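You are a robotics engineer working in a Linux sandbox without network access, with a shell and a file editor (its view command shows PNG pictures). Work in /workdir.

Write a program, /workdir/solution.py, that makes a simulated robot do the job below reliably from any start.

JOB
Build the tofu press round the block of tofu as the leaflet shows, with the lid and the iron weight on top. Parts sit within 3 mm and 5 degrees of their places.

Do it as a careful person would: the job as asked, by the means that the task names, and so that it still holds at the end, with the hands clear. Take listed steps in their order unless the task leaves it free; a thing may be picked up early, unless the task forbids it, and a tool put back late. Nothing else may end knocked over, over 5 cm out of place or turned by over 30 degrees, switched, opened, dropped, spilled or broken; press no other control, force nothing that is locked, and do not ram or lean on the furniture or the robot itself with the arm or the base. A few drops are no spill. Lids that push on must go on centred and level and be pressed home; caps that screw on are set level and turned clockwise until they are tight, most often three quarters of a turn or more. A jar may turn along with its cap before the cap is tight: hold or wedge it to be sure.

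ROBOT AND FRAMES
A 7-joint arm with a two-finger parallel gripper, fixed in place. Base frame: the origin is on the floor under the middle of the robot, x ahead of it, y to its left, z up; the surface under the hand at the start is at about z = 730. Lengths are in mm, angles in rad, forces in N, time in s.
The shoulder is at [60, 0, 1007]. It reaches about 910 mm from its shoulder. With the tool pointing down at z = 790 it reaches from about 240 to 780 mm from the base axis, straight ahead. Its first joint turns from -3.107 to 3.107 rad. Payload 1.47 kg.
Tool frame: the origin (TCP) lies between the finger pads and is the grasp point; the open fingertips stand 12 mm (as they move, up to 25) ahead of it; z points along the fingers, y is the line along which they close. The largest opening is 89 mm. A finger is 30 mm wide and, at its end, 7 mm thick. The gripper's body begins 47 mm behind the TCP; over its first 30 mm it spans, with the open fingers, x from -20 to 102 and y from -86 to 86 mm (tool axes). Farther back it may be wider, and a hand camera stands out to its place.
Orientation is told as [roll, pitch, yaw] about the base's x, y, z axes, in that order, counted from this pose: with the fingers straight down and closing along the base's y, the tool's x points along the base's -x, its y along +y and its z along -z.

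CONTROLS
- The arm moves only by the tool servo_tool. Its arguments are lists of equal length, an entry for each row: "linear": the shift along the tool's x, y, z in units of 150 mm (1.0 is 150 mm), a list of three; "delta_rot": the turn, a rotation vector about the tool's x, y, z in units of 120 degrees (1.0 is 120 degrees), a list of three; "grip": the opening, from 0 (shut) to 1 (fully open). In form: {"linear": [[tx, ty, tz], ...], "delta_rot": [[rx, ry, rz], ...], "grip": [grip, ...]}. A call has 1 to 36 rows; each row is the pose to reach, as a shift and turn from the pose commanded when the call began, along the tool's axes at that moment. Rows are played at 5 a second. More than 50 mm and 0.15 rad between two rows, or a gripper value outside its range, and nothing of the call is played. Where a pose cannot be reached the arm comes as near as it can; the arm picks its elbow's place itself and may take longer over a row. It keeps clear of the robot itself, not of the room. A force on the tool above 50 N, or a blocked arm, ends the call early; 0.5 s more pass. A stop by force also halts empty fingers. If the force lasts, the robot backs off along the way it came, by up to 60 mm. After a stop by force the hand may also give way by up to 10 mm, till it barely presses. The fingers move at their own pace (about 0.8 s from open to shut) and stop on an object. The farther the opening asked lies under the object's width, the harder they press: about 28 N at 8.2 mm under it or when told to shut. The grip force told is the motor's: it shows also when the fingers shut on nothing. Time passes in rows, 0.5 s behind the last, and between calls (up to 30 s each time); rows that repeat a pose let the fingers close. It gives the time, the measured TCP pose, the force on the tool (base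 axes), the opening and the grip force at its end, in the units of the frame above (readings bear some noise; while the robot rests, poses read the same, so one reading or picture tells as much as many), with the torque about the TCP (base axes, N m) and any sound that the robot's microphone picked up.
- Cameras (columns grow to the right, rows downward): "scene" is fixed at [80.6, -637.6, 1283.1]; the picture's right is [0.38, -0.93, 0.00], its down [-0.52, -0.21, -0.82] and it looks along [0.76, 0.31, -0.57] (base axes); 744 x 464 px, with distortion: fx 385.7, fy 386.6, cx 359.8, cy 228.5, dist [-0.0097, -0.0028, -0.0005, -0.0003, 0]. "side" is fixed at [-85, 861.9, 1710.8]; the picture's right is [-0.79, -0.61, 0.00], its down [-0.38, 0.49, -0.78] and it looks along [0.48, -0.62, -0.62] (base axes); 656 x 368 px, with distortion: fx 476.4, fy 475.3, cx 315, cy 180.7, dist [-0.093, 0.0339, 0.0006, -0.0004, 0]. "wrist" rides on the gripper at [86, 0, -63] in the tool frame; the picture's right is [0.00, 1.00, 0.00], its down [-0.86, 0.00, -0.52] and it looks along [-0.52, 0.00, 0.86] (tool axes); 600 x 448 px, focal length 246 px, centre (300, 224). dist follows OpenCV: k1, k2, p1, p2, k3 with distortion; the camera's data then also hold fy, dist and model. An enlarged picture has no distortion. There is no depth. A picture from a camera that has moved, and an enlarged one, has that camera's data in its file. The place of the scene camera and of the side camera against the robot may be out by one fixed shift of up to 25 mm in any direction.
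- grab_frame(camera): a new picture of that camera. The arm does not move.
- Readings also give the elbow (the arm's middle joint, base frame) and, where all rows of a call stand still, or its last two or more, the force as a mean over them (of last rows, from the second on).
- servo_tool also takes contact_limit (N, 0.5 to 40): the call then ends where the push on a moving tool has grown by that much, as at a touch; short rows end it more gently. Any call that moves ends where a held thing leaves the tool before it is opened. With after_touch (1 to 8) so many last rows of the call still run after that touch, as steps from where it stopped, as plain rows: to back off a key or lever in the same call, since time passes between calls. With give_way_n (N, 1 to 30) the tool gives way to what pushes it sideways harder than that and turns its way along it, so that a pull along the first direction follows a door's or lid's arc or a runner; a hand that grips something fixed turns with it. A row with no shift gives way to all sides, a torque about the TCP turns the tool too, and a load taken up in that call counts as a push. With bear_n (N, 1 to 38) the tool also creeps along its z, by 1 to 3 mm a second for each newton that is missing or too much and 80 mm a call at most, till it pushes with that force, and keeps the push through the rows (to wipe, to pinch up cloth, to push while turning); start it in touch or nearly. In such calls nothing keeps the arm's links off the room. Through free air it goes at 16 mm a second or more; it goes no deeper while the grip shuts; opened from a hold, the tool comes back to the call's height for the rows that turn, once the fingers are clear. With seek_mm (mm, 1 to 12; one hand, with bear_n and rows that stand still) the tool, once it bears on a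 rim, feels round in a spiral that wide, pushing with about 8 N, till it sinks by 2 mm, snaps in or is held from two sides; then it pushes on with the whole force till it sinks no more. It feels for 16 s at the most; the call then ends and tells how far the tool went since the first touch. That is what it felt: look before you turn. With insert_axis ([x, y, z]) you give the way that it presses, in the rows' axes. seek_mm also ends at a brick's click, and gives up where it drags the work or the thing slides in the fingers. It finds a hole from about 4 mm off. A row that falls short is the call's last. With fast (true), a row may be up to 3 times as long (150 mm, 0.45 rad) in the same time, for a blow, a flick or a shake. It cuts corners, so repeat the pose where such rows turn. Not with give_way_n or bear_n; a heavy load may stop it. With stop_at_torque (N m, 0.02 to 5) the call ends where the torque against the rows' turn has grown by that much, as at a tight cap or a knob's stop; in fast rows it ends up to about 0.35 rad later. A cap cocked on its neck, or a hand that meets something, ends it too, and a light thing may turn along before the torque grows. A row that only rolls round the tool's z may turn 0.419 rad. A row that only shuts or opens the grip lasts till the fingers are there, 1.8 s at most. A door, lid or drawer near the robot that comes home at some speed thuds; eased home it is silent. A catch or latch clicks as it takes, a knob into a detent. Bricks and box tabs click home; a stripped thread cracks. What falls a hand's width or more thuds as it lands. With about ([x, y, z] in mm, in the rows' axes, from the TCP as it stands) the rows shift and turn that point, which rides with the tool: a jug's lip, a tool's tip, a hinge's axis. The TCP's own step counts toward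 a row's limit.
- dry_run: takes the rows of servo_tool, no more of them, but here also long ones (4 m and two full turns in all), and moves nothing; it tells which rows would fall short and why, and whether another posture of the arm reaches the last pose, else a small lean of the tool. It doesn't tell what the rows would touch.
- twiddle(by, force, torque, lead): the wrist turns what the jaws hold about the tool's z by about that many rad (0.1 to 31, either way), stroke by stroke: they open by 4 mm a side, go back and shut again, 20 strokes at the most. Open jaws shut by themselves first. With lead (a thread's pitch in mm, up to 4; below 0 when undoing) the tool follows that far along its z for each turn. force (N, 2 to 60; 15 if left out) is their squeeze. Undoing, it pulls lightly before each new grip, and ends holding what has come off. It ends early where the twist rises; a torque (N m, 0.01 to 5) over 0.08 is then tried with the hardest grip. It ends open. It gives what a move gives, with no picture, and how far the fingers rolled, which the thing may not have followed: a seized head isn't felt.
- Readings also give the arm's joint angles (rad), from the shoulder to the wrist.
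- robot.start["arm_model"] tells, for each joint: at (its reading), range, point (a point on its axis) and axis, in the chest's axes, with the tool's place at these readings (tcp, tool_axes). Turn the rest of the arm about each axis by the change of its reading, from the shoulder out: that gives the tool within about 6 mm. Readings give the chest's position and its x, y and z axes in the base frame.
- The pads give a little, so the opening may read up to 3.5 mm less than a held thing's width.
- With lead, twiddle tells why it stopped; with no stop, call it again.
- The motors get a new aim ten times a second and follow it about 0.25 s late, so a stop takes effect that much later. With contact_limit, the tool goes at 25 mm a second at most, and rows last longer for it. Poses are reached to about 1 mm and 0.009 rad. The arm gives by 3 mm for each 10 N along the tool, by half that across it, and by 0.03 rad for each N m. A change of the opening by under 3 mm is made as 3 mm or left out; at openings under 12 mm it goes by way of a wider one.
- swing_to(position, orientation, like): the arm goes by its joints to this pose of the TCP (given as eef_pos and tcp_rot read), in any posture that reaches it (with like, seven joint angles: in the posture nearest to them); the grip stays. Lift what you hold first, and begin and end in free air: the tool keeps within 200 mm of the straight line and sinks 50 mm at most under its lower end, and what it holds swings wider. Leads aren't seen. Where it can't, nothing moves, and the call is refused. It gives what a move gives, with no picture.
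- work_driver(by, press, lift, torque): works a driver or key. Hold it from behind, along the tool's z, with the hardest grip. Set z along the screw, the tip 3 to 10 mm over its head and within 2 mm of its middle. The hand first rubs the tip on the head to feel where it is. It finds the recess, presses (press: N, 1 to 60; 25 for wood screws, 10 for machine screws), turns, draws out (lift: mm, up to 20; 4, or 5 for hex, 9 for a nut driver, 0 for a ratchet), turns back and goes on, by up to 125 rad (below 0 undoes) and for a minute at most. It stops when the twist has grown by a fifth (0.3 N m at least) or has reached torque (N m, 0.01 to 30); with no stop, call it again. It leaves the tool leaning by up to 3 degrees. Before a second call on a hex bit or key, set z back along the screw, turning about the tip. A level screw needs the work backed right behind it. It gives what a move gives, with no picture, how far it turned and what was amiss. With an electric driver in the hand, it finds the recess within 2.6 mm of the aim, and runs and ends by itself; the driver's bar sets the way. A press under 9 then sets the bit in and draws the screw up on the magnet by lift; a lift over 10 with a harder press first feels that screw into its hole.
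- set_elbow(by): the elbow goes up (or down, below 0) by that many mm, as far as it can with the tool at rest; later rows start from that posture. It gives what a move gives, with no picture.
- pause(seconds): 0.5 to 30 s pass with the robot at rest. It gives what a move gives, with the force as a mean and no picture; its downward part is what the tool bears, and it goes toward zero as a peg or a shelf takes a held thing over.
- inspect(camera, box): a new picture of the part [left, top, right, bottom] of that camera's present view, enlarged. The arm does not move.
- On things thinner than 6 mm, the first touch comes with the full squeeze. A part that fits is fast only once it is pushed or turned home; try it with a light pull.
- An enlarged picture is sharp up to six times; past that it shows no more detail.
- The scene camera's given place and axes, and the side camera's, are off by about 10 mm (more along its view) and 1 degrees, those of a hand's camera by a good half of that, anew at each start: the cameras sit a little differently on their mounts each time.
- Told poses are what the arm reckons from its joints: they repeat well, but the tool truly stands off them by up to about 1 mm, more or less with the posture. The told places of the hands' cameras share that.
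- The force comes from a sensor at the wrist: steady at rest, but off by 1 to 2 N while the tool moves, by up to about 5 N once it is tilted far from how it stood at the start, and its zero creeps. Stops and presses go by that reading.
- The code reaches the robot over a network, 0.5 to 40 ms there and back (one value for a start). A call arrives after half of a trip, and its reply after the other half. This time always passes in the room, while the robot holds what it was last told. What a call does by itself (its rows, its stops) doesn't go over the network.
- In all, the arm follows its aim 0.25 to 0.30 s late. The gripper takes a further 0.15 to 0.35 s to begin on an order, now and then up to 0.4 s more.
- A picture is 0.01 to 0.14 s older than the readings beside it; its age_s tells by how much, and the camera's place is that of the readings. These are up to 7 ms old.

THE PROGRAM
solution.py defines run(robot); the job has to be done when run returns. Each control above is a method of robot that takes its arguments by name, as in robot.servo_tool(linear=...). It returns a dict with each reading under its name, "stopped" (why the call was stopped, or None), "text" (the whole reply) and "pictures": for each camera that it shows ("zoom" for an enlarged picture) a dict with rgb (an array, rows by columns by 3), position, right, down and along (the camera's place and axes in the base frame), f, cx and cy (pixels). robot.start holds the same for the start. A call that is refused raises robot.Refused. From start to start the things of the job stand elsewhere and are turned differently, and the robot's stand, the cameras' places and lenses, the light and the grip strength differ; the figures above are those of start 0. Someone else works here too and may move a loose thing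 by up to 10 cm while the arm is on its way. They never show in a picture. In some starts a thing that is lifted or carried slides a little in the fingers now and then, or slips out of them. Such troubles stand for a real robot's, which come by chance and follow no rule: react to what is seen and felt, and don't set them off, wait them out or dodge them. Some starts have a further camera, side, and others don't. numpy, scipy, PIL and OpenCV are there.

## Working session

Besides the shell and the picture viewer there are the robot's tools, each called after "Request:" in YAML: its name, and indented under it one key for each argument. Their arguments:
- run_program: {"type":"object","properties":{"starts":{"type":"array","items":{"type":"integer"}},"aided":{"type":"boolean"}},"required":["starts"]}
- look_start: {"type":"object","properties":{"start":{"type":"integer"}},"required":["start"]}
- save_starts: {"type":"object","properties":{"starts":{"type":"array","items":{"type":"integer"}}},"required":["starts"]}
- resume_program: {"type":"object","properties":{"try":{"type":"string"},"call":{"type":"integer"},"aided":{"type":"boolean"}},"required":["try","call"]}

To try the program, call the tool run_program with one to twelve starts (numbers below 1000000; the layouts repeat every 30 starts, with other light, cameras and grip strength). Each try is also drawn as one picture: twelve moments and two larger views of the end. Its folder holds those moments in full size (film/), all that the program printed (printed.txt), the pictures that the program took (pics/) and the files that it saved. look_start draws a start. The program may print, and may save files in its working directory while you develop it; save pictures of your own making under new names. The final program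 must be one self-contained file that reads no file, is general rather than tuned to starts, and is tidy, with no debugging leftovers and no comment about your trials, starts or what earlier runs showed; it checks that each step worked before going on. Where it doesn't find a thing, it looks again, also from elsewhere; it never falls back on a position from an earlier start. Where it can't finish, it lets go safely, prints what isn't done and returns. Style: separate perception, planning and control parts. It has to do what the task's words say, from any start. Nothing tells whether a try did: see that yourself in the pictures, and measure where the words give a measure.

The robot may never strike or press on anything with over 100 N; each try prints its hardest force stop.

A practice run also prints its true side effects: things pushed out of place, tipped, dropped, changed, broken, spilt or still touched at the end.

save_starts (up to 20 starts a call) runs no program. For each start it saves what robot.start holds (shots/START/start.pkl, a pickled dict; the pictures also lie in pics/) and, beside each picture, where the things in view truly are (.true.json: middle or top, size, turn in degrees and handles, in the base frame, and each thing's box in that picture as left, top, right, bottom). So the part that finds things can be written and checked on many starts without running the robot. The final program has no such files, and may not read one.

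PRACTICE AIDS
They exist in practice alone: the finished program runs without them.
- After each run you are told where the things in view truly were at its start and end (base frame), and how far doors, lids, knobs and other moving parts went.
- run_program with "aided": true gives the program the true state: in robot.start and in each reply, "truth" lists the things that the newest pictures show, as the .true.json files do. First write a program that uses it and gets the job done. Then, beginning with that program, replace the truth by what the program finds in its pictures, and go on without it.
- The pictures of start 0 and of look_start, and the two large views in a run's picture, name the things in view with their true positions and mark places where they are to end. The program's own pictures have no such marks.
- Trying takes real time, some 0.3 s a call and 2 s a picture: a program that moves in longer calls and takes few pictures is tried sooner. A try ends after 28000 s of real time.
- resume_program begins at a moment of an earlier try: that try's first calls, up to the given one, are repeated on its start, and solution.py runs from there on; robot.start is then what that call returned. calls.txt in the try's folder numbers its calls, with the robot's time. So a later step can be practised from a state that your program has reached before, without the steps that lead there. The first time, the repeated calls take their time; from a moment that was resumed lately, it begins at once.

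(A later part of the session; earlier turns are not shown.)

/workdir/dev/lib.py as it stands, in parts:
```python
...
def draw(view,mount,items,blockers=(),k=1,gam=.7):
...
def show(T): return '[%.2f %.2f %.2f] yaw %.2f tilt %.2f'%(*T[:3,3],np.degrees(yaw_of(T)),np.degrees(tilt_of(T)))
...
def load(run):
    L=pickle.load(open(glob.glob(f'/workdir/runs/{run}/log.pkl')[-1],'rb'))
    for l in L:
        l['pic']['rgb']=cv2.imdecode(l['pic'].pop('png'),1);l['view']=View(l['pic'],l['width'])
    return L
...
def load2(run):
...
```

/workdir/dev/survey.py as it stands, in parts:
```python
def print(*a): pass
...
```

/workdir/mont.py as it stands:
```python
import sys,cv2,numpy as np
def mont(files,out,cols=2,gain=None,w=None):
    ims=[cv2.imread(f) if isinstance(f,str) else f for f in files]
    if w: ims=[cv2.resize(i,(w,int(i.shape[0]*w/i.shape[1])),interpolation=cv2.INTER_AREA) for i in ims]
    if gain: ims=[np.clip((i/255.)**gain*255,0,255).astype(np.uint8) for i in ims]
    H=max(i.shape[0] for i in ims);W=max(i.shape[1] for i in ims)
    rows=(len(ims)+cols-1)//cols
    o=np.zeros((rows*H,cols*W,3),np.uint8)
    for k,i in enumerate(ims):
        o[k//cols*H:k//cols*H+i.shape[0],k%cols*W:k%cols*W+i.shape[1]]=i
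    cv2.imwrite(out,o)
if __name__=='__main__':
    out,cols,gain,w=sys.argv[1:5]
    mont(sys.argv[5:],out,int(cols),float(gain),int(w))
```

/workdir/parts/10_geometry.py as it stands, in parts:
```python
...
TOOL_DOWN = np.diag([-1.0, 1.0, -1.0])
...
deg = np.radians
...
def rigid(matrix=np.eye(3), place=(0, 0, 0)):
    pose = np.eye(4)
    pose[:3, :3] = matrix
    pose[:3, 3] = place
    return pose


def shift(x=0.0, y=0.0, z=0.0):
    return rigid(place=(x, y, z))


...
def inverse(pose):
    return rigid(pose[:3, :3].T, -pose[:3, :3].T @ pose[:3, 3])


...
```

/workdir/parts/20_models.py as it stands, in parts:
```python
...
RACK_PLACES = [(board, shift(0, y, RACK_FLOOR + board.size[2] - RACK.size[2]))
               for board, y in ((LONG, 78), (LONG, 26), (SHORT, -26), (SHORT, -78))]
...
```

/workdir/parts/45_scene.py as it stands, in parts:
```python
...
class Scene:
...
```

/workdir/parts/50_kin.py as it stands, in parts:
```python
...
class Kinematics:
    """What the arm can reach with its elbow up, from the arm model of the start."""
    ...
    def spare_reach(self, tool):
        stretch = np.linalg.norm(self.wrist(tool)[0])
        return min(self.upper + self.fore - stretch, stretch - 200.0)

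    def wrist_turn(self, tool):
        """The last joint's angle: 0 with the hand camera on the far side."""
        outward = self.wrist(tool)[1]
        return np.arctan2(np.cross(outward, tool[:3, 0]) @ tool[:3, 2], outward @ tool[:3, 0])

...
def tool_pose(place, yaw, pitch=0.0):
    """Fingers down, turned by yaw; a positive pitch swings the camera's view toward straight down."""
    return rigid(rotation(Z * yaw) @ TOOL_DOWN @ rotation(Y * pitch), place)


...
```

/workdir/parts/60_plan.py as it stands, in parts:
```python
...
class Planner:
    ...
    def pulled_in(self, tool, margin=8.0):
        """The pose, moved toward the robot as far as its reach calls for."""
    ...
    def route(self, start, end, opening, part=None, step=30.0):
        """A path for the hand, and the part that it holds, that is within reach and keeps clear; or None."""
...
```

```bash
cd /workdir && ./lg 026_start0 "^> insert tofu" 110 | cut -c1-200
```

```text
> insert tofu
   #49 r16  t91.8 pos [659.2  29.9 858.3] F [-0.4 -0.1 -3.3] w 49.6 gf 3.2   err (0.15 -0.13 -0.24 | 0.09 0.31 0.08)
   TRUTH firm tofu block [660.0, 31.0, 851.0] 66.0 tilt 0
  fit55 track_press press sc 0.92 n 99 [659.34 30.69 755.64] yaw 66.00 tilt 0.02 d (0.00 0.06 -0.17 | -0.01 0.02 -0.02) true [660.0, 30.0, 743.0] 66.0 top 756.0
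   #52 r8 cl3.0 t95.2 pos [659.5  30.  833.1] F [ 0.  -0.1 -3. ] w 49.6 gf 3.1   err (0.36 0.16 -0.21 | 0.09 0.22 0.12)
   TRUTH firm tofu block [660.0, 30.0, 826.0] 66.0 tilt 0
  fit56 track_held tofu sc 0.92 n 89 [659.20 30.47 820.49] yaw -113.97 tilt 0.43 d (-0.15 -0.16 0.03 | -0.03 0.11 -0.07) true [660.0, 30.0, 826.0] 66.0 top 850.0
  fit57 track_press press sc 0.90 n 86 [659.47 30.61 755.35] yaw 66.06 tilt 0.03 d (-0.02 -0.15 -0.29 | -0.01 0.00 0.06) true [660.0, 30.0, 743.0] 66.0 top 756.0
   #56 r9 cl3.0 t98.9 pos [659.4  29.3 799.7] F [-0.2  0.  -3.3] w 49.6 gf 3.7   err (-0.18 0.26 -0.13 | 0.09 0.05 0.04)
   TRUTH grooved stone slab [603.0, 64.0, 743.0] 67.0 tilt 0
   TRUTH firm tofu block [660.0, 30.0, 792.0] 66.0 tilt 0
  fit58 track_held tofu sc 0.92 n 89 [659.39 30.02 787.16] yaw -113.99 tilt 0.09 d (-0.02 -0.18 -0.01 | -0.05 0.00 -0.09) true [660.0, 30.0, 792.0] 66.0 top 817.0
  fit59 track_press press sc 0.20 n 44 [662.35 29.03 755.20] yaw 66.17 tilt 0.01 d (-0.27 -3.27 -0.15 | 0.01 -0.02 0.11) 
   #60 r7  t102.2 pos [658.4  29.7 879.5] F [-0.3  0.2 -3.2] w 49.6 gf 3.6   err (-0.15 -0.88 0.26 | 0.07 0.04 0.03)
   TRUTH firm tofu block [659.0, 30.0, 872.0] 66.0 tilt 0
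  fit60 track_held tofu sc 0.92 n 89 [658.39 30.40 866.98] yaw -113.95 tilt 0.08 d (0.01 -0.15 0.02 | -0.03 -0.02 -0.06) true [659.0, 30.0, 872.0] 66.0 top 897.0
   #63 r3  t104.7 pos [658.6  30.2 857. ] F [ 0.   0.  -3.4] w 49.6 gf 3.2   err (0.37 -0.87 0.52 | 0.09 0.03 0.03)
  fit61 track_press press sc 0.17 n 98 [661.79 29.77 755.65] yaw 65.14 tilt 0.00 d (0.18 -2.46 0.30 | 0.02 -0.02 -0.92) 
> take_stock tofu
> views_round tofu
   #66 r8  t108.1 pos [658.7  30.3 950.1] F [ 0.   0.3 -3.5] w 49.6 gf 2.6   err (0.38 -0.62 -0.65 | 0.06 0.02 -0.10)
   #67 r25  t113.7 pos [ 661.1   18.6 1032.5] F [-0.1  0.  -3.5] w 49.6 gf 3.2   err (-0.50 0.85 0.31 | 0.07 0.00 -0.24)
   TRUTH firm tofu block [662.0, 18.0, 1025.0] -77.0 tilt 0
   #70 r15  t118.5 pos [ 671.1   31.  1033.2] F [-0.1  0.  -3.3] w 49.6 gf 2.7   err (-0.34 -0.37 -0.39 | -0.12 0.07 0.11)
   TRUTH firm tofu block [672.0, 31.0, 1026.0] 3.0 tilt 1
   #73 r15  t123.4 pos [ 660.4   41.7 1033.3] F [-0.1 -0.1 -3.4] w 49.6 gf 3.5   err (-0.45 -0.44 -0.47 | -0.12 -0.01 -0.22)
   TRUTH firm tofu block [661.0, 42.0, 1026.0] 83.0 tilt 1
  fit62 track_press press sc 0.10 n 773 [661.99 30.50 756.16] yaw 65.67 tilt 0.01 d (0.92 -2.35 0.81 | 0.03 -0.03 -0.39) 
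  fit63 track long board sc 0.77 n 160 [702.99 268.19 814.44] yaw -120.80 tilt 0.63 d (-0.70 0.25 -0.10 | -0.63 0.05 -0.10) 
  fit64 track long board sc 0.77 n 160 [703.00 268.05 814.63] yaw -120.81 tilt 0.01 d (-0.59 0.33 0.09 | -0.01 -0.00 -0.11) 
> find_missing tofu
> survey tofu
   #76 r3  t126.6 pos [ 660.7   41.6 1099.1] F [ 0.2 -0.3 -3.5] w 49.6 gf 3.3   err (-0.40 -0.01 0.67 | -0.15 -0.01 0.01)
   #77 r28  t132.8 pos [ 599.6  -30.  1039.9] F [-0.2  0.4 -3.6] w 49.6 gf 3.1   err (-0.57 0.12 0.16 | -0.05 0.11 -0.19)
   TRUTH firm tofu block [600.0, -31.0, 1033.0] -75.0 tilt 1
   #80 r13  t137.2 pos [ 599.6 -330.4 1039.5] F [ 0.1 -0.1 -3.3] w 49.6 gf 2.7   err (-0.19 0.24 0.54 | 0.06 0.11 -0.18)
   TRUTH firm tofu block [600.0, -331.0, 1033.0] -75.0 tilt 1
   #83 r27  t144.5 pos [ 600.  -260.1 1041.1] F [-0.5 -0.2 -3.1] w 49.6 gf 2.7   err (-0.22 0.22 -1.03 | -0.18 -0.13 -0.02)
   #84 r4  t145.8 pos [ 599.9 -250.4 1040.8] F [-0.1  0.  -3.7] w 49.6 gf 2.9   err (0.09 0.03 -0.71 | -0.06 0.01 -0.10)
   TRUTH firm tofu block [600.0, -250.0, 1033.0] 105.0 tilt 1
   #87 r12  t150.1 pos [ 600.3   29.8 1040.2] F [-0.1  0.1 -3.1] w 49.6 gf 3.3   err (0.20 0.49 -0.07 | -0.06 -0.11 0.01)
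   TRUTH firm tofu block [600.0, 30.0, 1033.0] 105.0 tilt 0
   #90 r12  t154.3 pos [ 600.1  329.7 1040.6] F [ 0.1  0.  -3.5] w 49.6 gf 2.9   err (0.16 0.29 -0.48 | 0.06 0.01 0.01)
   TRUTH firm tofu block [600.0, 330.0, 1033.0] 105.0 tilt 0
   #93 r27  t161.6 pos [ 599.9  259.8 1041.1] F [-0.1  0.  -3.2] w 49.6 gf 3.3   err (-0.58 -0.54 -0.96 | -0.17 -0.26 -0.09)
   #94 r4  t162.9 pos [ 600.5  248.7 1040.6] F [-0.1  0.2 -3.5] w 49.6 gf 3.0   err (0.94 -0.26 -0.47 | 0.05 -0.18 0.34)
   TRUTH firm tofu block [601.0, 248.0, 1033.0] -75.0 tilt 0
> survey tofu
   #97 r2  t166.9 pos [ 599.7  248.9 1099.4] F [-0.2  0.  -3.8] w 49.6 gf 2.9   err (0.54 0.44 0.23 | 0.05 -0.18 0.22)
   #98 r13  t170.1 pos [ 480.6  -30.8 1041.9] F [-0.3  0.  -3.3] w 49.6 gf 2.9   err (0.10 -0.41 -1.79 | 0.34 -0.09 -0.10)
   TRUTH firm tofu block [480.0, -31.0, 1034.0] -105.0 tilt 1
   #101 r12  t174.3 pos [ 481.  -331.2 1040. ] F [-0.1 -0.3 -3. ] w 49.6 gf 2.9   err (0.39 -0.16 0.15 | -0.24 0.14 -0.10)
   TRUTH firm tofu block [481.0, -331.0, 1033.0] -105.0 tilt 1
   #104 r27  t181.5 pos [ 477.6 -257.  1040.3] F [-0.1  0.  -3.5] w 49.6 gf 2.8   err (0.88 -0.03 -0.45 | -0.11 -0.05 0.25)
   #105 r4  t182.9 pos [ 476.8 -249.3 1039.9] F [-0.4  0.2 -3.3] w 49.6 gf 3.0   err (0.31 -0.25 -0.02 | -0.05 -0.02 0.62)
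   TRUTH firm tofu block [477.0, -249.0, 1032.0] 74.0 tilt 0
! Trouble in survey there is no clear way
! Trouble in find_missing there is no clear way
! Trouble in take_stock there is no clear way
! Trouble in insert there is no clear way
  fit71 track_held tofu sc 0.83 n 89 [476.73 -248.97 1026.97] yaw -105.82 tilt 0.69 d (-0.02 -0.12 -0.03 | 0.01 -0.01 -0.06) true [477.0, -249.0, 1033.0] 74.0 top 1057.0
> insert tofu
! Trouble in insert there is no clear way
  fit72 track_held tofu sc 0.83 n 89 [476.72 -249.00 1026.99] yaw -105.81 tilt 0.68 d (0.02 -0.12 -0.00 | -0.01 -0.00 -0.06) true [477.0, -249.0, 1033.0] 74.0 top 1057.0
> insert tofu
! Trouble in insert there is no clear way
  fit73 track_held tofu sc 0.83 n 89 [476.73 -248.99 1027.00] yaw -105.82 tilt 0.68 d (-0.00 -0.13 -0.00 | -0.00 0.00 -0.06) true [477.0, -249.0, 1033.0] 74.0 top 1057.0
> insert tofu
! Trouble in insert there is no clear way
  fit74 track_held tofu sc 0.83 n 89 [476.72 -248.99 1027.00] yaw -105.82 tilt 0.68 d (-0.00 -0.13 0.00 | -0.00 -0.00 -0.07) true [477.0, -249.0, 1033.0] 74.0 top 1057.0
> insert tofu
! Trouble in insert there is no clear way
  fit75 track_held tofu sc 0.83 n 89 [476.73 -248.98 1027.02] yaw -105.81 tilt 0.70 d (-0.01 -0.12 0.02 | -0.01 0.01 -0.06) true [477.0, -249.0, 1033.0] 74.0 top 1057.0
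> insert tofu
! Trouble in insert there is no clear way
  fit76 track_held tofu sc 0.83 n 89 [476.72 -248.99 1027.00] yaw -105.82 tilt 0.69 d (0.00 -0.13 -0.01 | -0.02 -0.00 -0.06) true [477.0, -249.0, 1033.0] 74.0 top 1057.0
> insert tofu
! Trouble in insert there is no clear way
  fit77 track_held tofu sc 0.83 n 89 [476.72 -248.99 1027.00] yaw -105.81 tilt 0.71 d (0.01 -0.13 -0.00 | -0.00 0.00 -0.06) true [477.0, -249.0, 1033.0] 74.0 top 1057.0
> insert tofu
! Trouble in insert there is no clear way
  fit78 track_held tofu sc 0.83 n 89 [476.72 -248.98 1026.99] yaw -105.82 tilt 0.74 d (-0.00 -0.13 -0.01 | -0.00 -0.01 -0.07) true [477.0, -249.0, 1033.0] 74.0 top 1057.0
> insert tofu
! Trouble in insert there is no clear way
  fit79 track_held tofu sc 0.83 n 89 [476.72 -248.98 1027.00] yaw -105.82 tilt 0.82 d (-0.00 -0.13 0.00 | -0.01 -0.00 -0.06) true [477.0, -249.0, 1033.0] 74.0 top 1057.0
> insert tofu
! Trouble in insert there is no clear way
  fit80 track_held tofu sc 0.83 n 89 [476.72 -248.99 1027.01] yaw -105.82 tilt 1.04 d (-0.00 -0.13 0.01 | -0.03 -0.00 -0.06) true [477.0, -249.0, 1033.0] 74.0 top 1057.0
> insert tofu
! Trouble in insert there is no clear way
  fit81 track_held tofu sc 0.83 n 89 [476.74 -248.94 1027.05] yaw -105.81 tilt 1.52 d (-0.05 -0.12 0.06 | -0.02 -0.01 -0.05) true [477.0, -249.0, 1033.0] 74.0 top 1057.0
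> insert tofu
! Trouble in insert there is no clear way
  fit82 track_held tofu sc 0.83 n 89 [476.75 -248.90 1027.12] yaw -105.81 tilt 2.44 d (-0.09 -0.12 0.12 | -0.00 -0.03 -0.06) true [477.0, -249.0, 1033.0] 74.0 top 1057.0
> insert tofu
! Trouble in insert there is no clear way
  fit83 track_held tofu sc 0.84 n 89 [476.80 -248.70 1027.34] yaw -105.82 tilt 4.10 d (-0.30 -0.13 0.33 | -0.02 -0.14 -0.06) true [477.0, -249.0, 1033.0] 74.0 top 1057.0
> insert tofu
! Trouble in insert there is no clear way
  fit84 track_held tofu sc 0.76 n 62 [476.45 -249.98 1027.81] yaw -105.82 tilt 7.07 d (1.01 -0.12 0.81 | 0.01 0.06 -0.07) true [477.0, -249.0, 1033.0] 74.0 top 1057.0
> insert tofu
! Trouble in insert there is no clear way
  fit85 track_held tofu sc 0.00 n 0 [476.84 -249.02 1027.00] yaw -105.75 tilt 12.19 d (0.00 0.00 0.00 | -0.00 -0.00 0.00) true [477.0, -249.0, 1033.0] 74.0 top 1057.0
  fit97 track_held tofu sc 0.00 n 0 [476.84 -249.02 1027.00] yaw -105.75 tilt 12.19 d (0.00 0.00 0.00 | -0.00 -0.00 0.00) true [477.0, -249.0, 1033.0] 74.0 top 1057.0
  fit109 track_held tofu sc 0.00 n 0 [476.84 -249.02 1027.00] yaw -105.76 tilt 12.19 d (0.00 0.00 0.00 | -0.00 0.00 0.00) true [477.0, -249.0, 1033.0] 74.0 top 1057.0
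  fit121 track_held tofu sc 0.00 n 0 [476.84 -249.02 1027.00] yaw -105.76 tilt 12.19 d (0.00 0.00 0.00 | -0.00 -0.00 0.00) true [477.0, -249.0, 1033.0] 74.0 top 1057.0
  fit133 track_held tofu sc 0.00 n 0 [476.85 -249.02 1027.00] yaw -105.75 tilt 12.19 d (0.00 0.00 0.00 | -0.00 0.00 -0.00) true [477.0, -249.0, 1033.0] 74.0 top 1057.0
  fit145 track_held tofu sc 0.00 n 0 [476.85 -249.02 1027.00] yaw -105.75 tilt 12.19 d (0.00 0.00 0.00 | -0.00 0.00 -0.00) true [477.0, -249.0, 1033.0] 74.0 top 1057.0
  fit157 track_held tofu sc 0.00 n 0 [476.85 -249.02 1027.00] yaw -105.75 tilt 12.19 d (0.00 0.00 0.00 | -0.00 0.00 -0.00) true [477.0, -249.0, 1033.0] 74.0 top 1057.0
  fit169 track_held tofu sc 0.00 n 0 [476.85 -249.02 1027.00] yaw -105.75 tilt 12.19 d (0.00 0.00 0.00 | 0.00 -0.00 -0.00) true [477.0, -249.0, 1033.0] 74.0 top 1057.0
```

```bash
cd /workdir && python3 - <<'P'
exec(open('/workdir/dev/lib.py').read())
P,F=load2('026_start0')
print([(i,p['n'],p['zoom']) for i,p in enumerate(P)][:45])
idx=[i for i,p in enumerate(P) if p['n'] in (59,65,69,72,75,79)]
mont([draw(P[i]['view'],None,[]) for i in idx],'pics/sf.png',3)
P
```

```text
[(0, 4, False), (1, 7, False), (2, 11, False), (3, 14, False), (4, 17, False), (5, 21, False), (6, 24, True), (7, 27, True), (8, 30, True), (9, 33, True), (10, 36, True), (11, 39, True), (12, 42, True), (13, 48, True), (14, 51, True), (15, 54, True), (16, 55, True), (17, 58, True), (18, 59, True), (19, 62, True), (20, 65, True), (21, 69, False), (22, 72, False), (23, 75, False), (24, 79, False), (25, 82, False), (26, 86, False), (27, 89, False), (28, 92, False), (29, 96, False), (30, 100, False), (31, 103, False), (32, 107, False), (33, 108, True), (34, 109, True), (35, 110, True), (36, 111, True), (37, 112, True), (38, 113, True), (39, 114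, True), (40, 115, True), (41, 116, True), (42, 117, True), (43, 118, True), (44, 119, True)]
```

View /workdir/pics/sf.png

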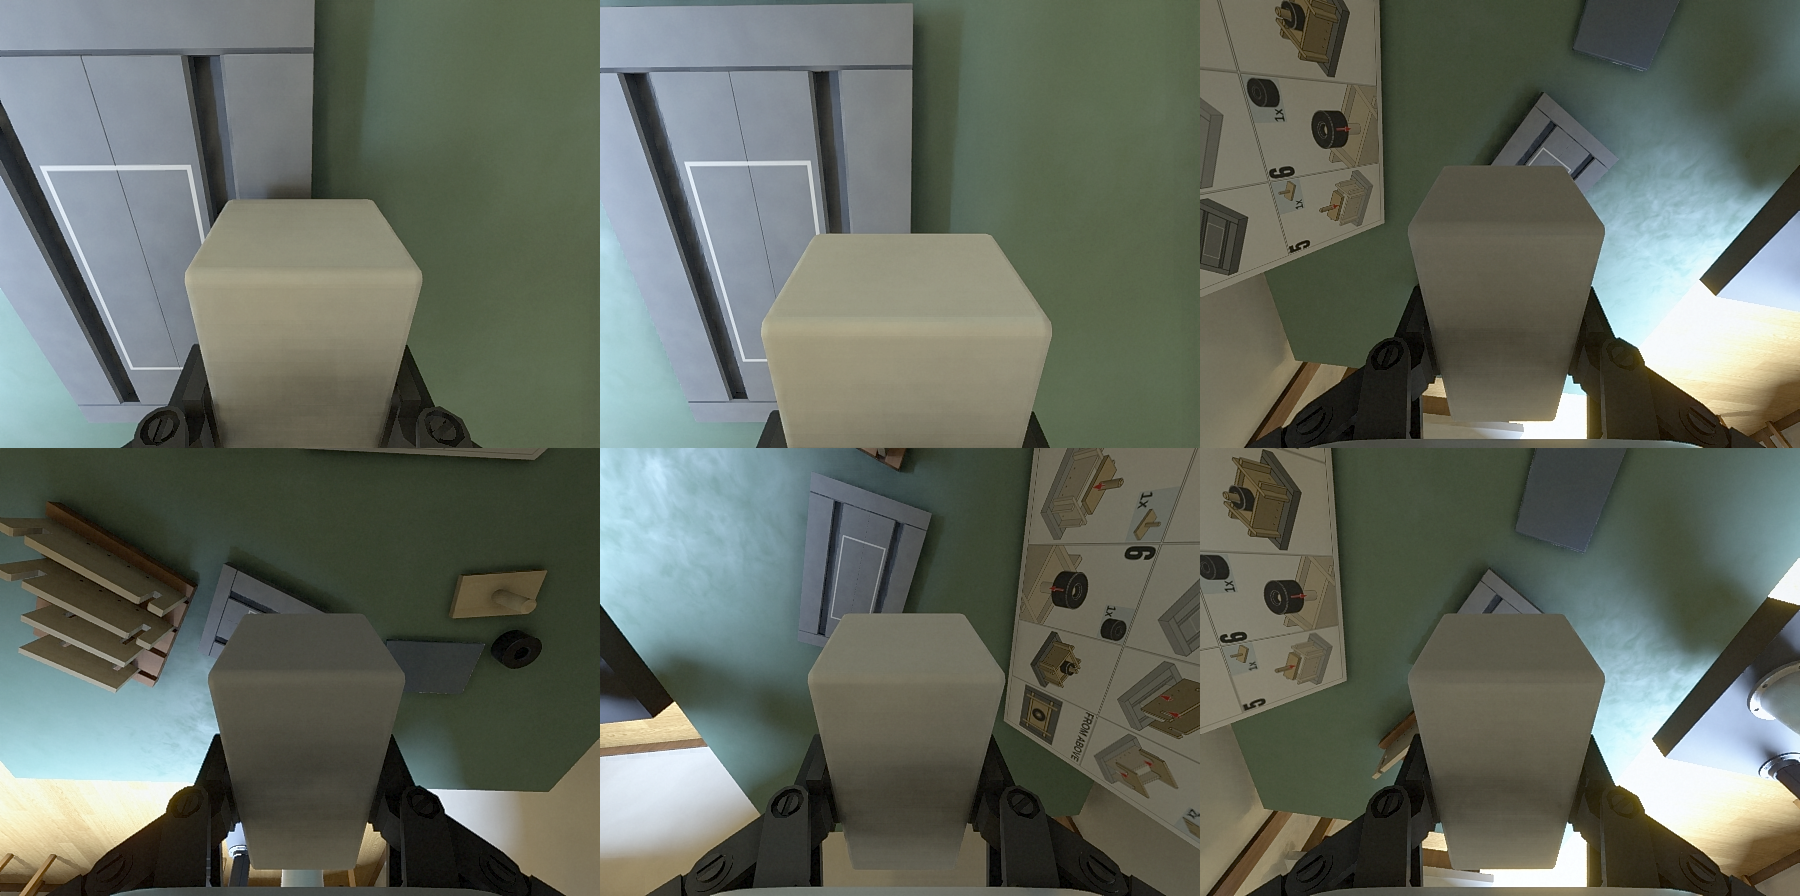

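```bash
cd /workdir && cat dev/t12.py | head -30; cat dev/model.py | head; sed -n 1,45p runs/026_start0/log.txt | grep -v "#" | cut -c1-170; sed -n 100,112p runs/026_start0/calls.txt | cut -c1-200
```

```text
exec(open('/workdir/dev/lib.py').read())
import json
def scene_of(i):
    s=pickle.load(open(f'shots/{i}/start.pkl','rb'));T={}
    for f in glob.glob(f'shots/{i}/pics/*.true.json'):
        for t in json.load(open(f))['things']: T.setdefault(t['name'].split()[0],{})[tuple(t['centre'])]=t
    T={k:list(v.values()) for k,v in T.items()}
    sc=Scene();k=Kinematics(s);pl=Planner(sc,k)
    sc.slab=truepose(T['grooved'][0]);c=np.mean([t['centre'] for t in T['long']+T['short']],0);sc.rack=level(c[0],c[1],750,deg(T['long'][0]['yaw']))
    for b,(_,p) in zip(sc.boards,RACK_PLACES): b.pose=sc.rack@p
    sc.tofu.pose=truepose(T['firm'][0]);sc.tofu.pose[2,3]=T['firm'][0]['centre'][2]+24;sc.lid.pose=truepose(T['pressing'][0])@shift(z=-58);sc.ring.pose=truepose(T['iron'][0])
    sc.leaflet=level(830,30,730,deg(-90)) if i!=18 else level(841,62,730,deg(-90))
    return sc,k,pl,T
if __name__=='__main__':
  for i in range(20):
    sc,k,pl,T=scene_of(i);o=''
    for p in [sc.tofu,sc.boards[0],sc.lid,sc.ring]:
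        d=(p.pose[:3,3]-k.shoulder)[:2];rel=np.degrees(wrap(2*(yaw_of(p.pose)-np.arctan2(d[1],d[0])))/2)
        o+=' | %s (%4.0f,%4.0f,%3.0f) r%3.0f a%4.0f'%(p.name[:4],*p.pose[:3,3],np.hypot(*d),rel)
    print('%2d'%i,'slab %3.0f %4.0f %4.0f'%(*sc.slab[:2,3],np.degrees(yaw_of(sc.slab))),o,'plate',[t['centre'][:2] for t in T.get('blue',[])])
  print(k.shoulder,k.upper,k.fore,k.hand,k.offset)
MODEL={"at": [-0.66567, -0.31433, 0.09093, 2.04064, 0.02827, 1.41441, 2.55743], "range": [[-3.05433, 3.05433], [-2.02458, 2.05949], [-3.05433, 3.05433], [-0.05236, 3.15905], [-3.05433, 3.05433], [-1.65806, 3.10669], [-3.05433, 3.05433]], "point": [[60.0, 0.0, 0.0], [60.0, 0.0, 0.0], [-11.3, 56.0, 278.6], [30.8, 29.0, 294.8], [324.4, -162.3, 317.9], [324.4, -162.3, 317.9], [387.8, -204.1, 220.9]], "axis": [[0.0, 0.0, 1.0], [0.6176, 0.7865, 0.0], [-0.2432, 0.191, 0.951], [0.5471, 0.8366, -0.0281], [0.8242, -0.5443, -0.156], [0.5511, 0.8345, -0.0001], [-0.0003, 0.0, -1.0]], "slides": [False, False, False, False, False, False, False], "tcp": [387.7, -204.1, 71.1], "tool_axes": [[-1.0, -0.0005, 0.0003], [-0.0005, 1.0, 0.0001], [-0.0003, 0.0, -1.0]]}
> calibrate 
> survey 
   TRUTH long mould board [703.0, 268.0, 777.0] -121.0 tilt 0
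   TRUTH short mould board [613.0, 320.0, 773.0] -121.0 tilt 0
  fit0 search slab sc 0.56 n 309 [656.20 29.76 753.55] yaw 66.18 tilt 0.55 d (-0.76 1.08 -2.45 | -0.26 -0.49 0.72) true [660.0, 30.0, 743.0] 66.0 top 756.0
  fit6 search slab sc 0.58 n 306 [660.04 30.59 753.89] yaw 66.13 tilt 0.86 d (-1.72 -0.83 -2.11 | -0.81 -0.29 0.68) true [660.0, 30.0, 743.0] 66.0 top 756.0
  fit12 search slab sc 0.91 n 311 [657.72 32.26 752.62] yaw 66.11 tilt 0.45 d (0.56 2.80 -3.38 | 0.39 -0.22 0.65) true [660.0, 30.0, 743.0] 66.0 top 756.0
  fit14 search slab sc 0.92 n 315 [658.40 29.04 752.79] yaw 66.09 tilt 0.18 d (-2.09 0.84 -3.21 | 0.16 0.09 0.63) true [660.0, 30.0, 743.0] 66.0 top 756.0
  fit16 search slab sc 0.92 n 315 [659.57 29.03 752.87] yaw 66.14 tilt 0.33 d (-2.66 2.05 -3.13 | 0.08 0.32 0.68) true [660.0, 30.0, 743.0] 66.0 top 756.0
  fit18 search slab sc 0.86 n 311 [661.01 29.85 753.65] yaw 66.12 tilt 0.04 d (-5.86 -1.00 -2.35 | 0.02 -0.03 0.66) true [660.0, 30.0, 743.0] 66.0 top 756.0
  fit20 search slab sc 0.91 n 311 [661.33 32.21 753.05] yaw 66.08 tilt 0.21 d (-1.30 0.73 -2.95 | 0.09 -0.19 0.62) true [660.0, 30.0, 743.0] 66.0 top 756.0
  fit22 calibrate slab sc 0.75 n 2494 [659.40 30.66 755.81] yaw 66.02 tilt 0.00 d (-0.03 0.03 -0.08 | 0.00 0.00 -0.16) 
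> find_missing 
  fit23 search leaflet sc 0.73 n 372 [830.92 -17.80 728.60] yaw -89.70 tilt 0.00 d (2.80 0.92 -1.20 | -0.00 -0.00 0.30) 
  fit26 search rack sc 0.72 n 1858 [635.34 307.53 748.54] yaw -120.69 tilt 0.00 d (3.23 -0.55 -1.27 | -0.00 -0.00 0.75) 
  fit29 search tofu sc 0.66 n 272 [386.23 31.94 777.45] yaw 163.04 tilt 0.30 d (3.49 1.52 -4.35 | -0.00 0.30 -1.96) 
  fit31 search tofu sc 0.93 n 79 [660.01 31.12 760.88] yaw 64.87 tilt 4.45 d (-1.40 -6.18 -20.93 | 3.25 3.04 -0.21) 
  fit35 track tofu sc 0.65 n 272 [386.30 31.92 777.45] yaw 163.06 tilt 0.28 d (-0.07 0.00 0.00 | -0.03 -0.03 0.02) 
  fit36 search lid sc 0.58 n 262 [681.67 -250.55 740.73] yaw 95.83 tilt 0.03 d (-2.98 1.07 -1.08 | -0.03 0.01 1.10) 
  fit42 track lid sc 0.58 n 262 [681.70 -250.55 740.64] yaw 95.80 tilt 0.32 d (-0.00 -0.02 -0.09 | -0.28 0.09 -0.03) 
  fit43 track lid sc 0.58 n 262 [681.69 -250.55 740.67] yaw 95.85 tilt 0.03 d (0.01 -0.02 -0.06 | -0.03 0.01 0.02) 
  fit44 search ring weight sc 0.77 n 177 [600.36 -314.35 758.76] yaw 5.55 tilt 0.01 d (-2.14 -1.85 -1.05 | -0.01 -0.00 5.55) 
  fit50 track ring weight sc 0.77 n 178 [600.29 -314.21 758.65] yaw 9.93 tilt 1.15 d (-0.06 0.15 -0.11 | -1.02 -0.51 4.37) 
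  fit51 track ring weight sc 0.76 n 178 [600.33 -314.39 758.75] yaw 11.13 tilt 0.01 d (-0.04 -0.03 -0.01 | -0.01 -0.00 5.58) 
> take tofu insert w56.0 grasp (0.00 0.00 -16.42 | 0.00 0.00 0.00)(0.00 0.00 0.00 | 0.00 0.00 0.00) spare 51 [386.30 31.92 777.45] yaw 163.06 tilt 0.28
  fit52 track tofu sc 0.95 n 72 [386.50 31.68 776.76] yaw 163.02 tilt 0.10 d (-0.27 0.17 -0.70 | 0.07 -0.37 -0.04) true [387.0, 31.0, 754.0] -17.0 top 778.0
  fit53 track tofu sc 0.85 n 92 [386.69 31.72 776.66] yaw 163.11 tilt 0.48 d (-0.16 -0.10 -0.09 | 0.19 -0.34 0.09) true [387.0, 31.0, 754.0] -17.0 top 778.0
100 171.3 s grab_frame
101 174.3 s servo_tool
102 175.5 s pause
103 175.5 s grab_frame
104 181.5 s servo_tool
105 182.9 s servo_tool
106 184.1 s pause
107 184.1 s grab_frame
108 184.3 s inspect
109 184.5 s inspect
110 184.8 s inspect
111 185.0 s inspect
112 185.2 s inspect
```

```bash
cd /workdir && cat > dev/t19.py <<'P'
exec(open('/workdir/dev/lib.py').read())
P,F=load2('026_start0')
s=pickle.load(open('shots/0/start.pkl','rb'))
sc=Scene();k=Kinematics(s);pl=Planner(sc,k)
sc.mount=F[22]['mount'];sc.slab=F[22]['pose'];sc.leaflet=F[23]['pose'];sc.rack=F[26]['pose']
for b,(_,p) in zip(sc.boards,RACK_PLACES): b.pose=sc.rack@p
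sc.lid.pose=F[43]['pose'];sc.ring.pose=F[51]['pose']
tool=P[32]['view'].tool
sc.tofu.pose=tool@inverse(shift(z=-16.4)@rigid(TOOL_DOWN))
end=pl.pulled_in(tool_pose((480,30,1040),deg(255)))
print(show(tool),k.wrist_turn(tool),k.spare_reach(tool),k.wrist_turn(end),k.spare_reach(end))
print(pl.route(tool,end,49,sc.tofu) is None)
path=k.path(tool,end,30)
print([round(k.spare_reach(p)) for p in path],[round(k.wrist_turn(p),2) for p in path])
P
python3 dev/t19.py; sed -n '/#105/,/#105/p' runs/026_start0/log.txt
```

```text
[476.94 -249.01 1039.65] yaw 74.25 tilt 179.94 -1.834163330855451 153.12218729533373 -1.2377063906769439 204.52255116127628
False
[158, 168, 176, 184, 190, 196, 200, 203, 205, 206, 205, 205] [np.float64(-1.81), np.float64(-1.77), np.float64(-1.72), np.float64(-1.67), np.float64(-1.61), np.float64(-1.56), np.float64(-1.5), np.float64(-1.44), np.float64(-1.39), np.float64(-1.33), np.float64(-1.27), np.float64(-1.24)]
   #105 servo rows 4  t182.9 pos [ 476.8 -249.3 1039.9] F [-0.4  0.2 -3.3] w 49.6 gf 3.0   err (0.31 -0.25 -0.02 | -0.05 -0.02 0.62)
   TRUTH firm tofu block [477.0, -249.0, 1032.0] 74.0 tilt 0
! Trouble in survey there is no clear way
! Trouble in find_missing there is no clear way
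! Trouble in take_stock there is no clear way
! Trouble in insert there is no clear way
  fit71 track_held tofu sc 0.83 n 89 [476.73 -248.97 1026.97] yaw -105.82 tilt 0.69 d (-0.02 -0.12 -0.03 | 0.01 -0.01 -0.06) true [477.0, -249.0, 1033.0] 74.0 top 1057.0
> insert tofu
! Trouble in insert there is no clear way
  fit72 track_held tofu sc 0.83 n 89 [476.72 -249.00 1026.99] yaw -105.81 tilt 0.68 d (0.02 -0.12 -0.00 | -0.01 -0.00 -0.06) true [477.0, -249.0, 1033.0] 74.0 top 1057.0
> insert tofu
! Trouble in insert there is no clear way
  fit73 track_held tofu sc 0.83 n 89 [476.73 -248.99 1027.00] yaw -105.82 tilt 0.68 d (-0.00 -0.13 -0.00 | -0.00 0.00 -0.06) true [477.0, -249.0, 1033.0] 74.0 top 1057.0
> insert tofu
! Trouble in insert there is no clear way
  fit74 track_held tofu sc 0.83 n 89 [476.72 -248.99 1027.00] yaw -105.82 tilt 0.68 d (-0.00 -0.13 0.00 | -0.00 -0.00 -0.07) true [477.0, -249.0, 1033.0] 74.0 top 1057.0
> insert tofu
! Trouble in insert there is no clear way
  fit75 track_held tofu sc 0.83 n 89 [476.73 -248.98 1027.02] yaw -105.81 tilt 0.70 d (-0.01 -0.12 0.02 | -0.01 0.01 -0.06) true [477.0, -249.0, 1033.0] 74.0 top 1057.0
> insert tofu
! Trouble in insert there is no clear way
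  fit76 track_held tofu sc 0.83 n 89 [476.72 -248.99 1027.00] yaw -105.82 tilt 0.69 d (0.00 -0.13 -0.01 | -0.02 -0.00 -0.06) true [477.0, -249.0, 1033.0] 74.0 top 1057.0
> insert tofu
! Trouble in insert there is no clear way
  fit77 track_held tofu sc 0.83 n 89 [476.72 -248.99 1027.00] yaw -105.81 tilt 0.71 d (0.01 -0.13 -0.00 | -0.00 0.00 -0.06) true [477.0, -249.0, 1033.0] 74.0 top 1057.0
> insert tofu
! Trouble in insert there is no clear way
  fit78 track_held tofu sc 0.83 n 89 [476.72 -248.98 1026.99] yaw -105.82 tilt 0.74 d (-0.00 -0.13 -0.01 | -0.00 -0.01 -0.07) true [477.0, -249.0, 1033.0] 74.0 top 1057.0
> insert tofu
! Trouble in insert there is no clear way
  fit79 track_held tofu sc 0.83 n 89 [476.72 -248.98 1027.00] yaw -105.82 tilt 0.82 d (-0.00 -0.13 0.00 | -0.01 -0.00 -0.06) true [477.0, -249.0, 1033.0] 74.0 top 1057.0
> insert tofu
! Trouble in insert there is no clear way
  fit80 track_held tofu sc 0.83 n 89 [476.72 -248.99 1027.01] yaw -105.82 tilt 1.04 d (-0.00 -0.13 0.01 | -0.03 -0.00 -0.06) true [477.0, -249.0, 1033.0] 74.0 top 1057.0
> insert tofu
! Trouble in insert there is no clear way
  fit81 track_held tofu sc 0.83 n 89 [476.74 -248.94 1027.05] yaw -105.81 tilt 1.52 d (-0.05 -0.12 0.06 | -0.02 -0.01 -0.05) true [477.0, -249.0, 1033.0] 74.0 top 1057.0
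> insert tofu
! Trouble in insert there is no clear way
  fit82 track_held tofu sc 0.83 n 89 [476.75 -248.90 1027.12] yaw -105.81 tilt 2.44 d (-0.09 -0.12 0.12 | -0.00 -0.03 -0.06) true [477.0, -249.0, 1033.0] 74.0 top 1057.0
> insert tofu
! Trouble in insert there is no clear way
  fit83 track_held tofu sc 0.84 n 89 [476.80 -248.70 1027.34] yaw -105.82 tilt 4.10 d (-0.30 -0.13 0.33 | -0.02 -0.14 -0.06) true [477.0, -249.0, 1033.0] 74.0 top 1057.0
> insert tofu
! Trouble in insert there is no clear way
  fit84 track_held tofu sc 0.76 n 62 [476.45 -249.98 1027.81] yaw -105.82 tilt 7.07 d (1.01 -0.12 0.81 | 0.01 0.06 -0.07) true [477.0, -249.0, 1033.0] 74.0 top 1057.0
> insert tofu
! Trouble in insert there is no clear way
  fit85 track_held tofu sc 0.00 n 0 [476.84 -249.02 1027.00] yaw -105.75 tilt 12.19 d (0.00 0.00 0.00 | -0.00 -0.00 0.00) true [477.0, -249.0, 1033.0] 74.0 top 1057.0
  fit97 track_held tofu sc 0.00 n 0 [476.84 -249.02 1027.00] yaw -105.75 tilt 12.19 d (0.00 0.00 0.00 | -0.00 -0.00 0.00) true [477.0, -249.0, 1033.0] 74.0 top 1057.0
  fit109 track_held tofu sc 0.00 n 0 [476.84 -249.02 1027.00] yaw -105.76 tilt 12.19 d (0.00 0.00 0.00 | -0.00 0.00 0.00) true [477.0, -249.0, 1033.0] 74.0 top 1057.0
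  fit121 track_held tofu sc 0.00 n 0 [476.84 -249.02 1027.00] yaw -105.76 tilt 12.19 d (0.00 0.00 0.00 | -0.00 -0.00 0.00) true [477.0, -249.0, 1033.0] 74.0 top 1057.0
  fit133 track_held tofu sc 0.00 n 0 [476.85 -249.02 1027.00] yaw -105.75 tilt 12.19 d (0.00 0.00 0.00 | -0.00 0.00 -0.00) true [477.0, -249.0, 1033.0] 74.0 top 1057.0
  fit145 track_held tofu sc 0.00 n 0 [476.85 -249.02 1027.00] yaw -105.75 tilt 12.19 d (0.00 0.00 0.00 | -0.00 0.00 -0.00) true [477.0, -249.0, 1033.0] 74.0 top 1057.0
  fit157 track_held tofu sc 0.00 n 0 [476.85 -249.02 1027.00] yaw -105.75 tilt 12.19 d (0.00 0.00 0.00 | -0.00 0.00 -0.00) true [477.0, -249.0, 1033.0] 74.0 top 1057.0
  fit169 track_held tofu sc 0.00 n 0 [476.85 -249.02 1027.00] yaw -105.75 tilt 12.19 d (0.00 0.00 0.00 | 0.00 -0.00 -0.00) true [477.0, -249.0, 1033.0] 74.0 top 1057.0
  fit181 track_held tofu sc 0.00 n 0 [476.84 -249.02 1027.00] yaw -105.76 tilt 12.19 d (0.00 0.00 0.00 | -0.00 -0.00 0.00) true [477.0, -249.0, 1033.0] 74.0 top 1057.0
  fit193 track_held tofu sc 0.00 n 0 [476.84 -249.02 1027.00] yaw -105.76 tilt 12.19 d (0.00 0.00 0.00 | -0.00 -0.00 0.00) true [477.0, -249.0, 1033.0] 74.0 top 1057.0
  fit205 track_held tofu sc 0.00 n 0 [476.85 -249.02 1027.00] yaw -105.75 tilt 12.19 d (0.00 0.00 0.00 | 0.00 0.00 -0.00) true [477.0, -249.0, 1033.0] 74.0 top 1057.0
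  fit217 track_held tofu sc 0.00 n 0 [476.85 -249.02 1027.00] yaw -105.75 tilt 12.19 d (0.00 0.00 0.00 | 0.00 0.00 -0.00) true [477.0, -249.0, 1033.0] 74.0 top 1057.0
  fit229 track_held tofu sc 0.00 n 0 [476.84 -249.02 1027.00] yaw -105.75 tilt 12.19 d (0.00 0.00 0.00 | -0.00 -0.00 0.00) true [477.0, -249.0, 1033.0] 74.0 top 1057.0
  fit241 track_held tofu sc 0.00 n 0 [476.84 -249.02 1027.00] yaw -105.75 tilt 12.19 d (0.00 0.00 0.00 | -0.00 -0.00 -0.00) true [477.0, -249.0, 1033.0] 74.0 top 1057.0
  fit253 track_held tofu sc 0.00 n 0 [476.84 -249.02 1027.00] yaw -105.75 tilt 12.19 d (0.00 0.00 0.00 | -0.00 -0.00 -0.00) true [477.0, -249.0, 1033.0] 74.0 top 1057.0
  fit265 track_held tofu sc 0.00 n 0 [476.85 -249.02 1027.00] yaw -105.75 tilt 12.19 d (0.00 0.00 0.00 | 0.00 -0.00 -0.00) true [477.0, -249.0, 1033.0] 74.0 top 1057.0
  fit277 track_held tofu sc 0.00 n 0 [476.85 -249.02 1027.00] yaw -105.75 tilt 12.19 d (0.00 0.00 0.00 | -0.00 0.00 -0.00) true [477.0, -249.0, 1033.0] 74.0 top 1057.0
  fit289 track_held tofu sc 0.00 n 0 [476.85 -249.02 1027.00] yaw -105.75 tilt 12.19 d (0.00 0.00 0.00 | -0.00 0.00 -0.00) true [477.0, -249.0, 1033.0] 74.0 top 1057.0
  fit301 track_held tofu sc 0.00 n 0 [476.85 -249.02 1027.00] yaw -105.75 tilt 12.19 d (0.00 0.00 0.00 | -0.00 0.00 -0.00) true [477.0, -249.0, 1033.0] 74.0 top 1057.0
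  fit313 track_held tofu sc 0.00 n 0 [476.84 -249.02 1027.00] yaw -105.76 tilt 12.19 d (0.00 0.00 0.00 | -0.00 -0.00 0.00) true [477.0, -249.0, 1033.0] 74.0 top 1057.0
  fit325 track_held tofu sc 0.00 n 0 [476.84 -249.02 1027.00] yaw -105.76 tilt 12.19 d (0.00 0.00 0.00 | -0.00 -0.00 0.00) true [477.0, -249.0, 1033.0] 74.0 top 1057.0
  fit337 track_held tofu sc 0.00 n 0 [476.84 -249.02 1027.00] yaw -105.76 tilt 12.19 d (0.00 0.00 0.00 | -0.00 -0.00 0.00) true [477.0, -249.0, 1033.0] 74.0 top 1057.0
  fit349 track_held tofu sc 0.00 n 0 [476.85 -249.02 1027.00] yaw -105.75 tilt 12.19 d (0.00 0.00 0.00 | 0.00 0.00 -0.00) true [477.0, -249.0, 1033.0] 74.0 top 1057.0
  fit361 track_held tofu sc 0.00 n 0 [476.85 -249.02 1027.00] yaw -105.75 tilt 12.19 d (0.00 0.00 0.00 | 0.00 0.00 -0.00) true [477.0, -249.0, 1033.0] 74.0 top 1057.0
  fit373 track_held tofu sc 0.00 n 0 [476.84 -249.02 1027.00] yaw -105.75 tilt 12.19 d (0.00 0.00 0.00 | -0.00 -0.00 0.00) true [477.0, -249.0, 1033.0] 74.0 top 1057.0
  fit385 track_held tofu sc 0.00 n 0 [476.84 -249.02 1027.00] yaw -105.75 tilt 12.19 d (0.00 0.00 0.00 | -0.00 -0.00 -0.00) true [477.0, -249.0, 1033.0] 74.0 top 1057.0
  fit397 track_held tofu sc 0.00 n 0 [476.84 -249.02 1027.00] yaw -105.75 tilt 12.19 d (0.00 0.00 0.00 | 0.00 -0.00 -0.00) true [477.0, -249.0, 1033.0] 74.0 top 1057.0
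  fit409 track_held tofu sc 0.00 n 0 [476.85 -249.02 1027.00] yaw -105.75 tilt 12.19 d (0.00 0.00 0.00 | -0.00 0.00 -0.00) true [477.0, -249.0, 1033.0] 74.0 top 1057.0
  fit421 track_held tofu sc 0.00 n 0 [476.85 -249.02 1027.00] yaw -105.75 tilt 12.19 d (0.00 0.00 0.00 | -0.00 0.00 -0.00) true [477.0, -249.0, 1033.0] 74.0 top 1057.0
> give_up tofu
  fit433 track_held tofu sc 0.00 n 0 [476.85 -249.02 1027.00] yaw -105.75 tilt 12.19 d (0.00 0.00 0.00 | 0.00 0.00 -0.00) true [477.0, -249.0, 1033.0] 74.0 top 1057.0
   #152 servo rows 36 {'contact_limit': 3.0} t197.0 pos [ 444.8 -239.9  865.6] F [-0.2  0.2 -3.3] w 49.6 gf 2.9   err (1.17 -34.73 8.95 | 0.07 -0.02 0.74)
   #153 servo rows 27 {'contact_limit': 3.0} t203.3 pos [ 477.8 -249.8  768.5] F [-0.5  0.  -0.7] w 50.8 gf 5.1 stopped in row 23: the force on the tool changed by as much as was asked; the commanded pose now lies on the row's line, as far along as the tool got  err (0.07 6.34 -29.09 | -0.05 -0.02 -0.30)
   #154 servo rows 2  t204.9 pos [ 477.9 -249.7  769.7] F [ 0.  -0.1 -0.4] w 68.3 gf 0.0   err (0.12 0.07 -1.20 | 0.00 0.00 0.00)
   #155 servo rows 9  t207.2 pos [ 477.1 -249.4  869.5] F [ 0.  -0.1 -0.4] w 68.3 gf 0.1   err (0.21 -0.78 -1.00 | 0.00 0.00 0.00)
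real 230.4122064113617
```

```bash
cd /workdir && cat > dev/tr.py <<'P'
import pickle,sys,glob
for run in sys.argv[2:]:
    D=pickle.load(open(f'/workdir/runs/{run}/log.pkl','rb'));last=None;o=[]
    for p in D['pics']:
        c=[(t['centre'],t.get('yaw'),t.get('tilt')) for t in p['truth'] or [] if sys.argv[1] in t['name']]
        if c and c!=last: o.append('#%d %s'%(p['n'],c));last=c
    print(run,'\n  '+'\n  '.join(o[-12:]))
P
python3 dev/tr.py tofu 026_start5; python3 dev/tr.py slab 026_start5
```

```text
026_start5 
  #133 [([397.0, -15.0, 780.0], 120.0, 0)]
  #144 [([397.0, -15.0, 780.0], 120.0, 0), ([555.0, -240.0, 734.0], -90.0, 0)]
  #185 [([397.0, -15.0, 779.0], 120.0, 0), ([555.0, -240.0, 734.0], -90.0, 0)]
  #190 [([395.0, -16.0, 780.0], 118.0, 0), ([555.0, -240.0, 734.0], -90.0, 0)]
  #193 [([395.0, -16.0, 780.0], 118.0, 0)]
  #204 [([395.0, -16.0, 780.0], 118.0, 0), ([555.0, -240.0, 734.0], -90.0, 0)]
  #212 [([396.0, -17.0, 780.0], 118.0, 0), ([555.0, -240.0, 734.0], -90.0, 0)]
  #246 [([396.0, -17.0, 780.0], 119.0, 0), ([555.0, -240.0, 734.0], -90.0, 0)]
  #267 [([396.0, -17.0, 780.0], 119.0, 0)]
  #278 [([396.0, -17.0, 780.0], 119.0, 0), ([555.0, -240.0, 734.0], -90.0, 0)]
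  #297 [([396.0, -17.0, 780.0], 119.0, 0)]
  #308 [([396.0, -17.0, 780.0], 119.0, 0), ([555.0, -240.0, 734.0], -90.0, 0)]
026_start5 
  #4 [([397.0, -15.0, 743.0], 120.0, 0)]
```

```bash
cd /workdir && sed -n 148,154p runs/026_start5/calls.txt; cat > solution.py <<'P'
import numpy as np
def run(robot):
    def show(tag,r):
        print(tag,r['time_s'],np.round(r['eef_pos'],1),np.round(np.degrees(r['tcp_rot']),2),r['ft_force'],r['wrist_torque'],r['stopped'])
    def truth():
        r=robot.grab_frame(camera='wrist')
        print('   ',[(t['name'][:5],t['centre'],t.get('tilt')) for t in r['truth'] if t['centre'][0]<500])
    n=12
    r=robot.servo_tool(linear=[[0,0,(i+1)*6/n/150] for i in range(n)],delta_rot=[[0,0,0]]*n,grip=[0]*n,contact_limit=2.5);show('touch',r)
    n=20
    r=robot.servo_tool(linear=[[0,0,(i+1)*9/n/150] for i in range(n)],delta_rot=[[0,0,0]]*n,grip=[0]*n,give_way_n=1.0,contact_limit=8);show('give',r);print(r['text'][:600])
    truth()
P
```

```text
148 261.7 s inspect
149 265.1 s servo_tool
150 266.3 s pause
151 266.3 s inspect
152 266.3 s inspect
153 270.8 s servo_tool
154 272.0 s pause
```

Request:
resume_program:
  try: "026_start5"
  call: 152
  aided: true

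```text
start 5: the program ran to its end; ended at 274 s after 3 calls; force stops 0; side effects: press side0 is still touched; picture: runs/027_start5/film.png
truly, at the start (base frame, mm): grooved stone slab middle [397.0, -15.0, 743.0], turned 120.0 degrees; firm tofu block middle [839.0, -363.0, 754.0], turned 124.0 degrees; long mould board middle [678.0, 247.0, 777.0], turned -106.0 degrees; short mould board middle [578.0, 277.0, 773.0], turned -106.0 degrees; long mould board middle [728.0, 233.0, 777.0], turned -106.0 degrees; short mould board middle [628.0, 262.0, 773.0], turned -106.0 degrees; pressing lid middle [745.0, -133.0, 765.0], turned -139.0 degrees; iron ring weight middle [607.0, 1.0, 745.0], turned 65.0 degrees; board holder middle [653.0, 255.0, 740.0], turned -106.0 degrees
truly, at the end (base frame, mm): grooved stone slab middle [397.0, -15.0, 743.0], turned 120.0 degrees; firm tofu block middle [397.0, -15.0, 780.0], turned 120.0 degrees; long mould board middle [428.0, 3.0, 792.0], turned 119.0 degrees; short mould board middle [578.0, 277.0, 773.0], turned -106.0 degrees; long mould board middle [728.0, 233.0, 777.0], turned -106.0 degrees; short mould board middle [628.0, 262.0, 773.0], turned -106.0 degrees; pressing lid middle [745.0, -133.0, 765.0], turned -139.0 degrees; iron ring weight middle [607.0, 1.0, 745.0], turned 65.0 degrees; blue tofu plate middle [555.0, -240.0, 734.0], turned -90.0 degrees; board holder middle [653.0, 255.0, 740.0], turned -106.0 degrees
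touch 269.3 [429.7   3.5 839.7] [1.100e-01 1.700e-01 1.194e+02] [0.1, -0.4, -0.7] [0.05, 0.01, 0.01] None
give 273.9 [428.    4.5 835.9] [1.100e-01 1.700e-01 1.194e+02] [0.4, -0.3, -0.6] [0.05, 0.04, 0.01] None
time_s: 273.9
eef_pos: [428.0, 4.5, 835.9]
tcp_rot: [0.002, 0.003, 2.084]
ft_force: [0.4, -0.3, -0.6]
wrist_torque: [0.05, 0.04, 0.01]
width: 8.8
grasp_force: 20.4
joint angles: [1.681, 0.894, -1.712, 2.501, 1.028, 1.117, 0.314]
elbow: [87.1, 228.0, 1196.1]
joints allow a turn about the tool's z of: [2.793, -4.014]
chest position: [0.1, -0.1, 1007.1]
chest axes: [[1.0, 0.0, 0.0], [0.0, 1.0, 0.0], [0.0, 0.0, 1.0]]
    [('groov', [397.0, -15.0, 743.0], 0), ('firm ', [397.0, -15.0, 780.0], 0), ('long ', [428.0, 3.0, 792.0], 0)]
```

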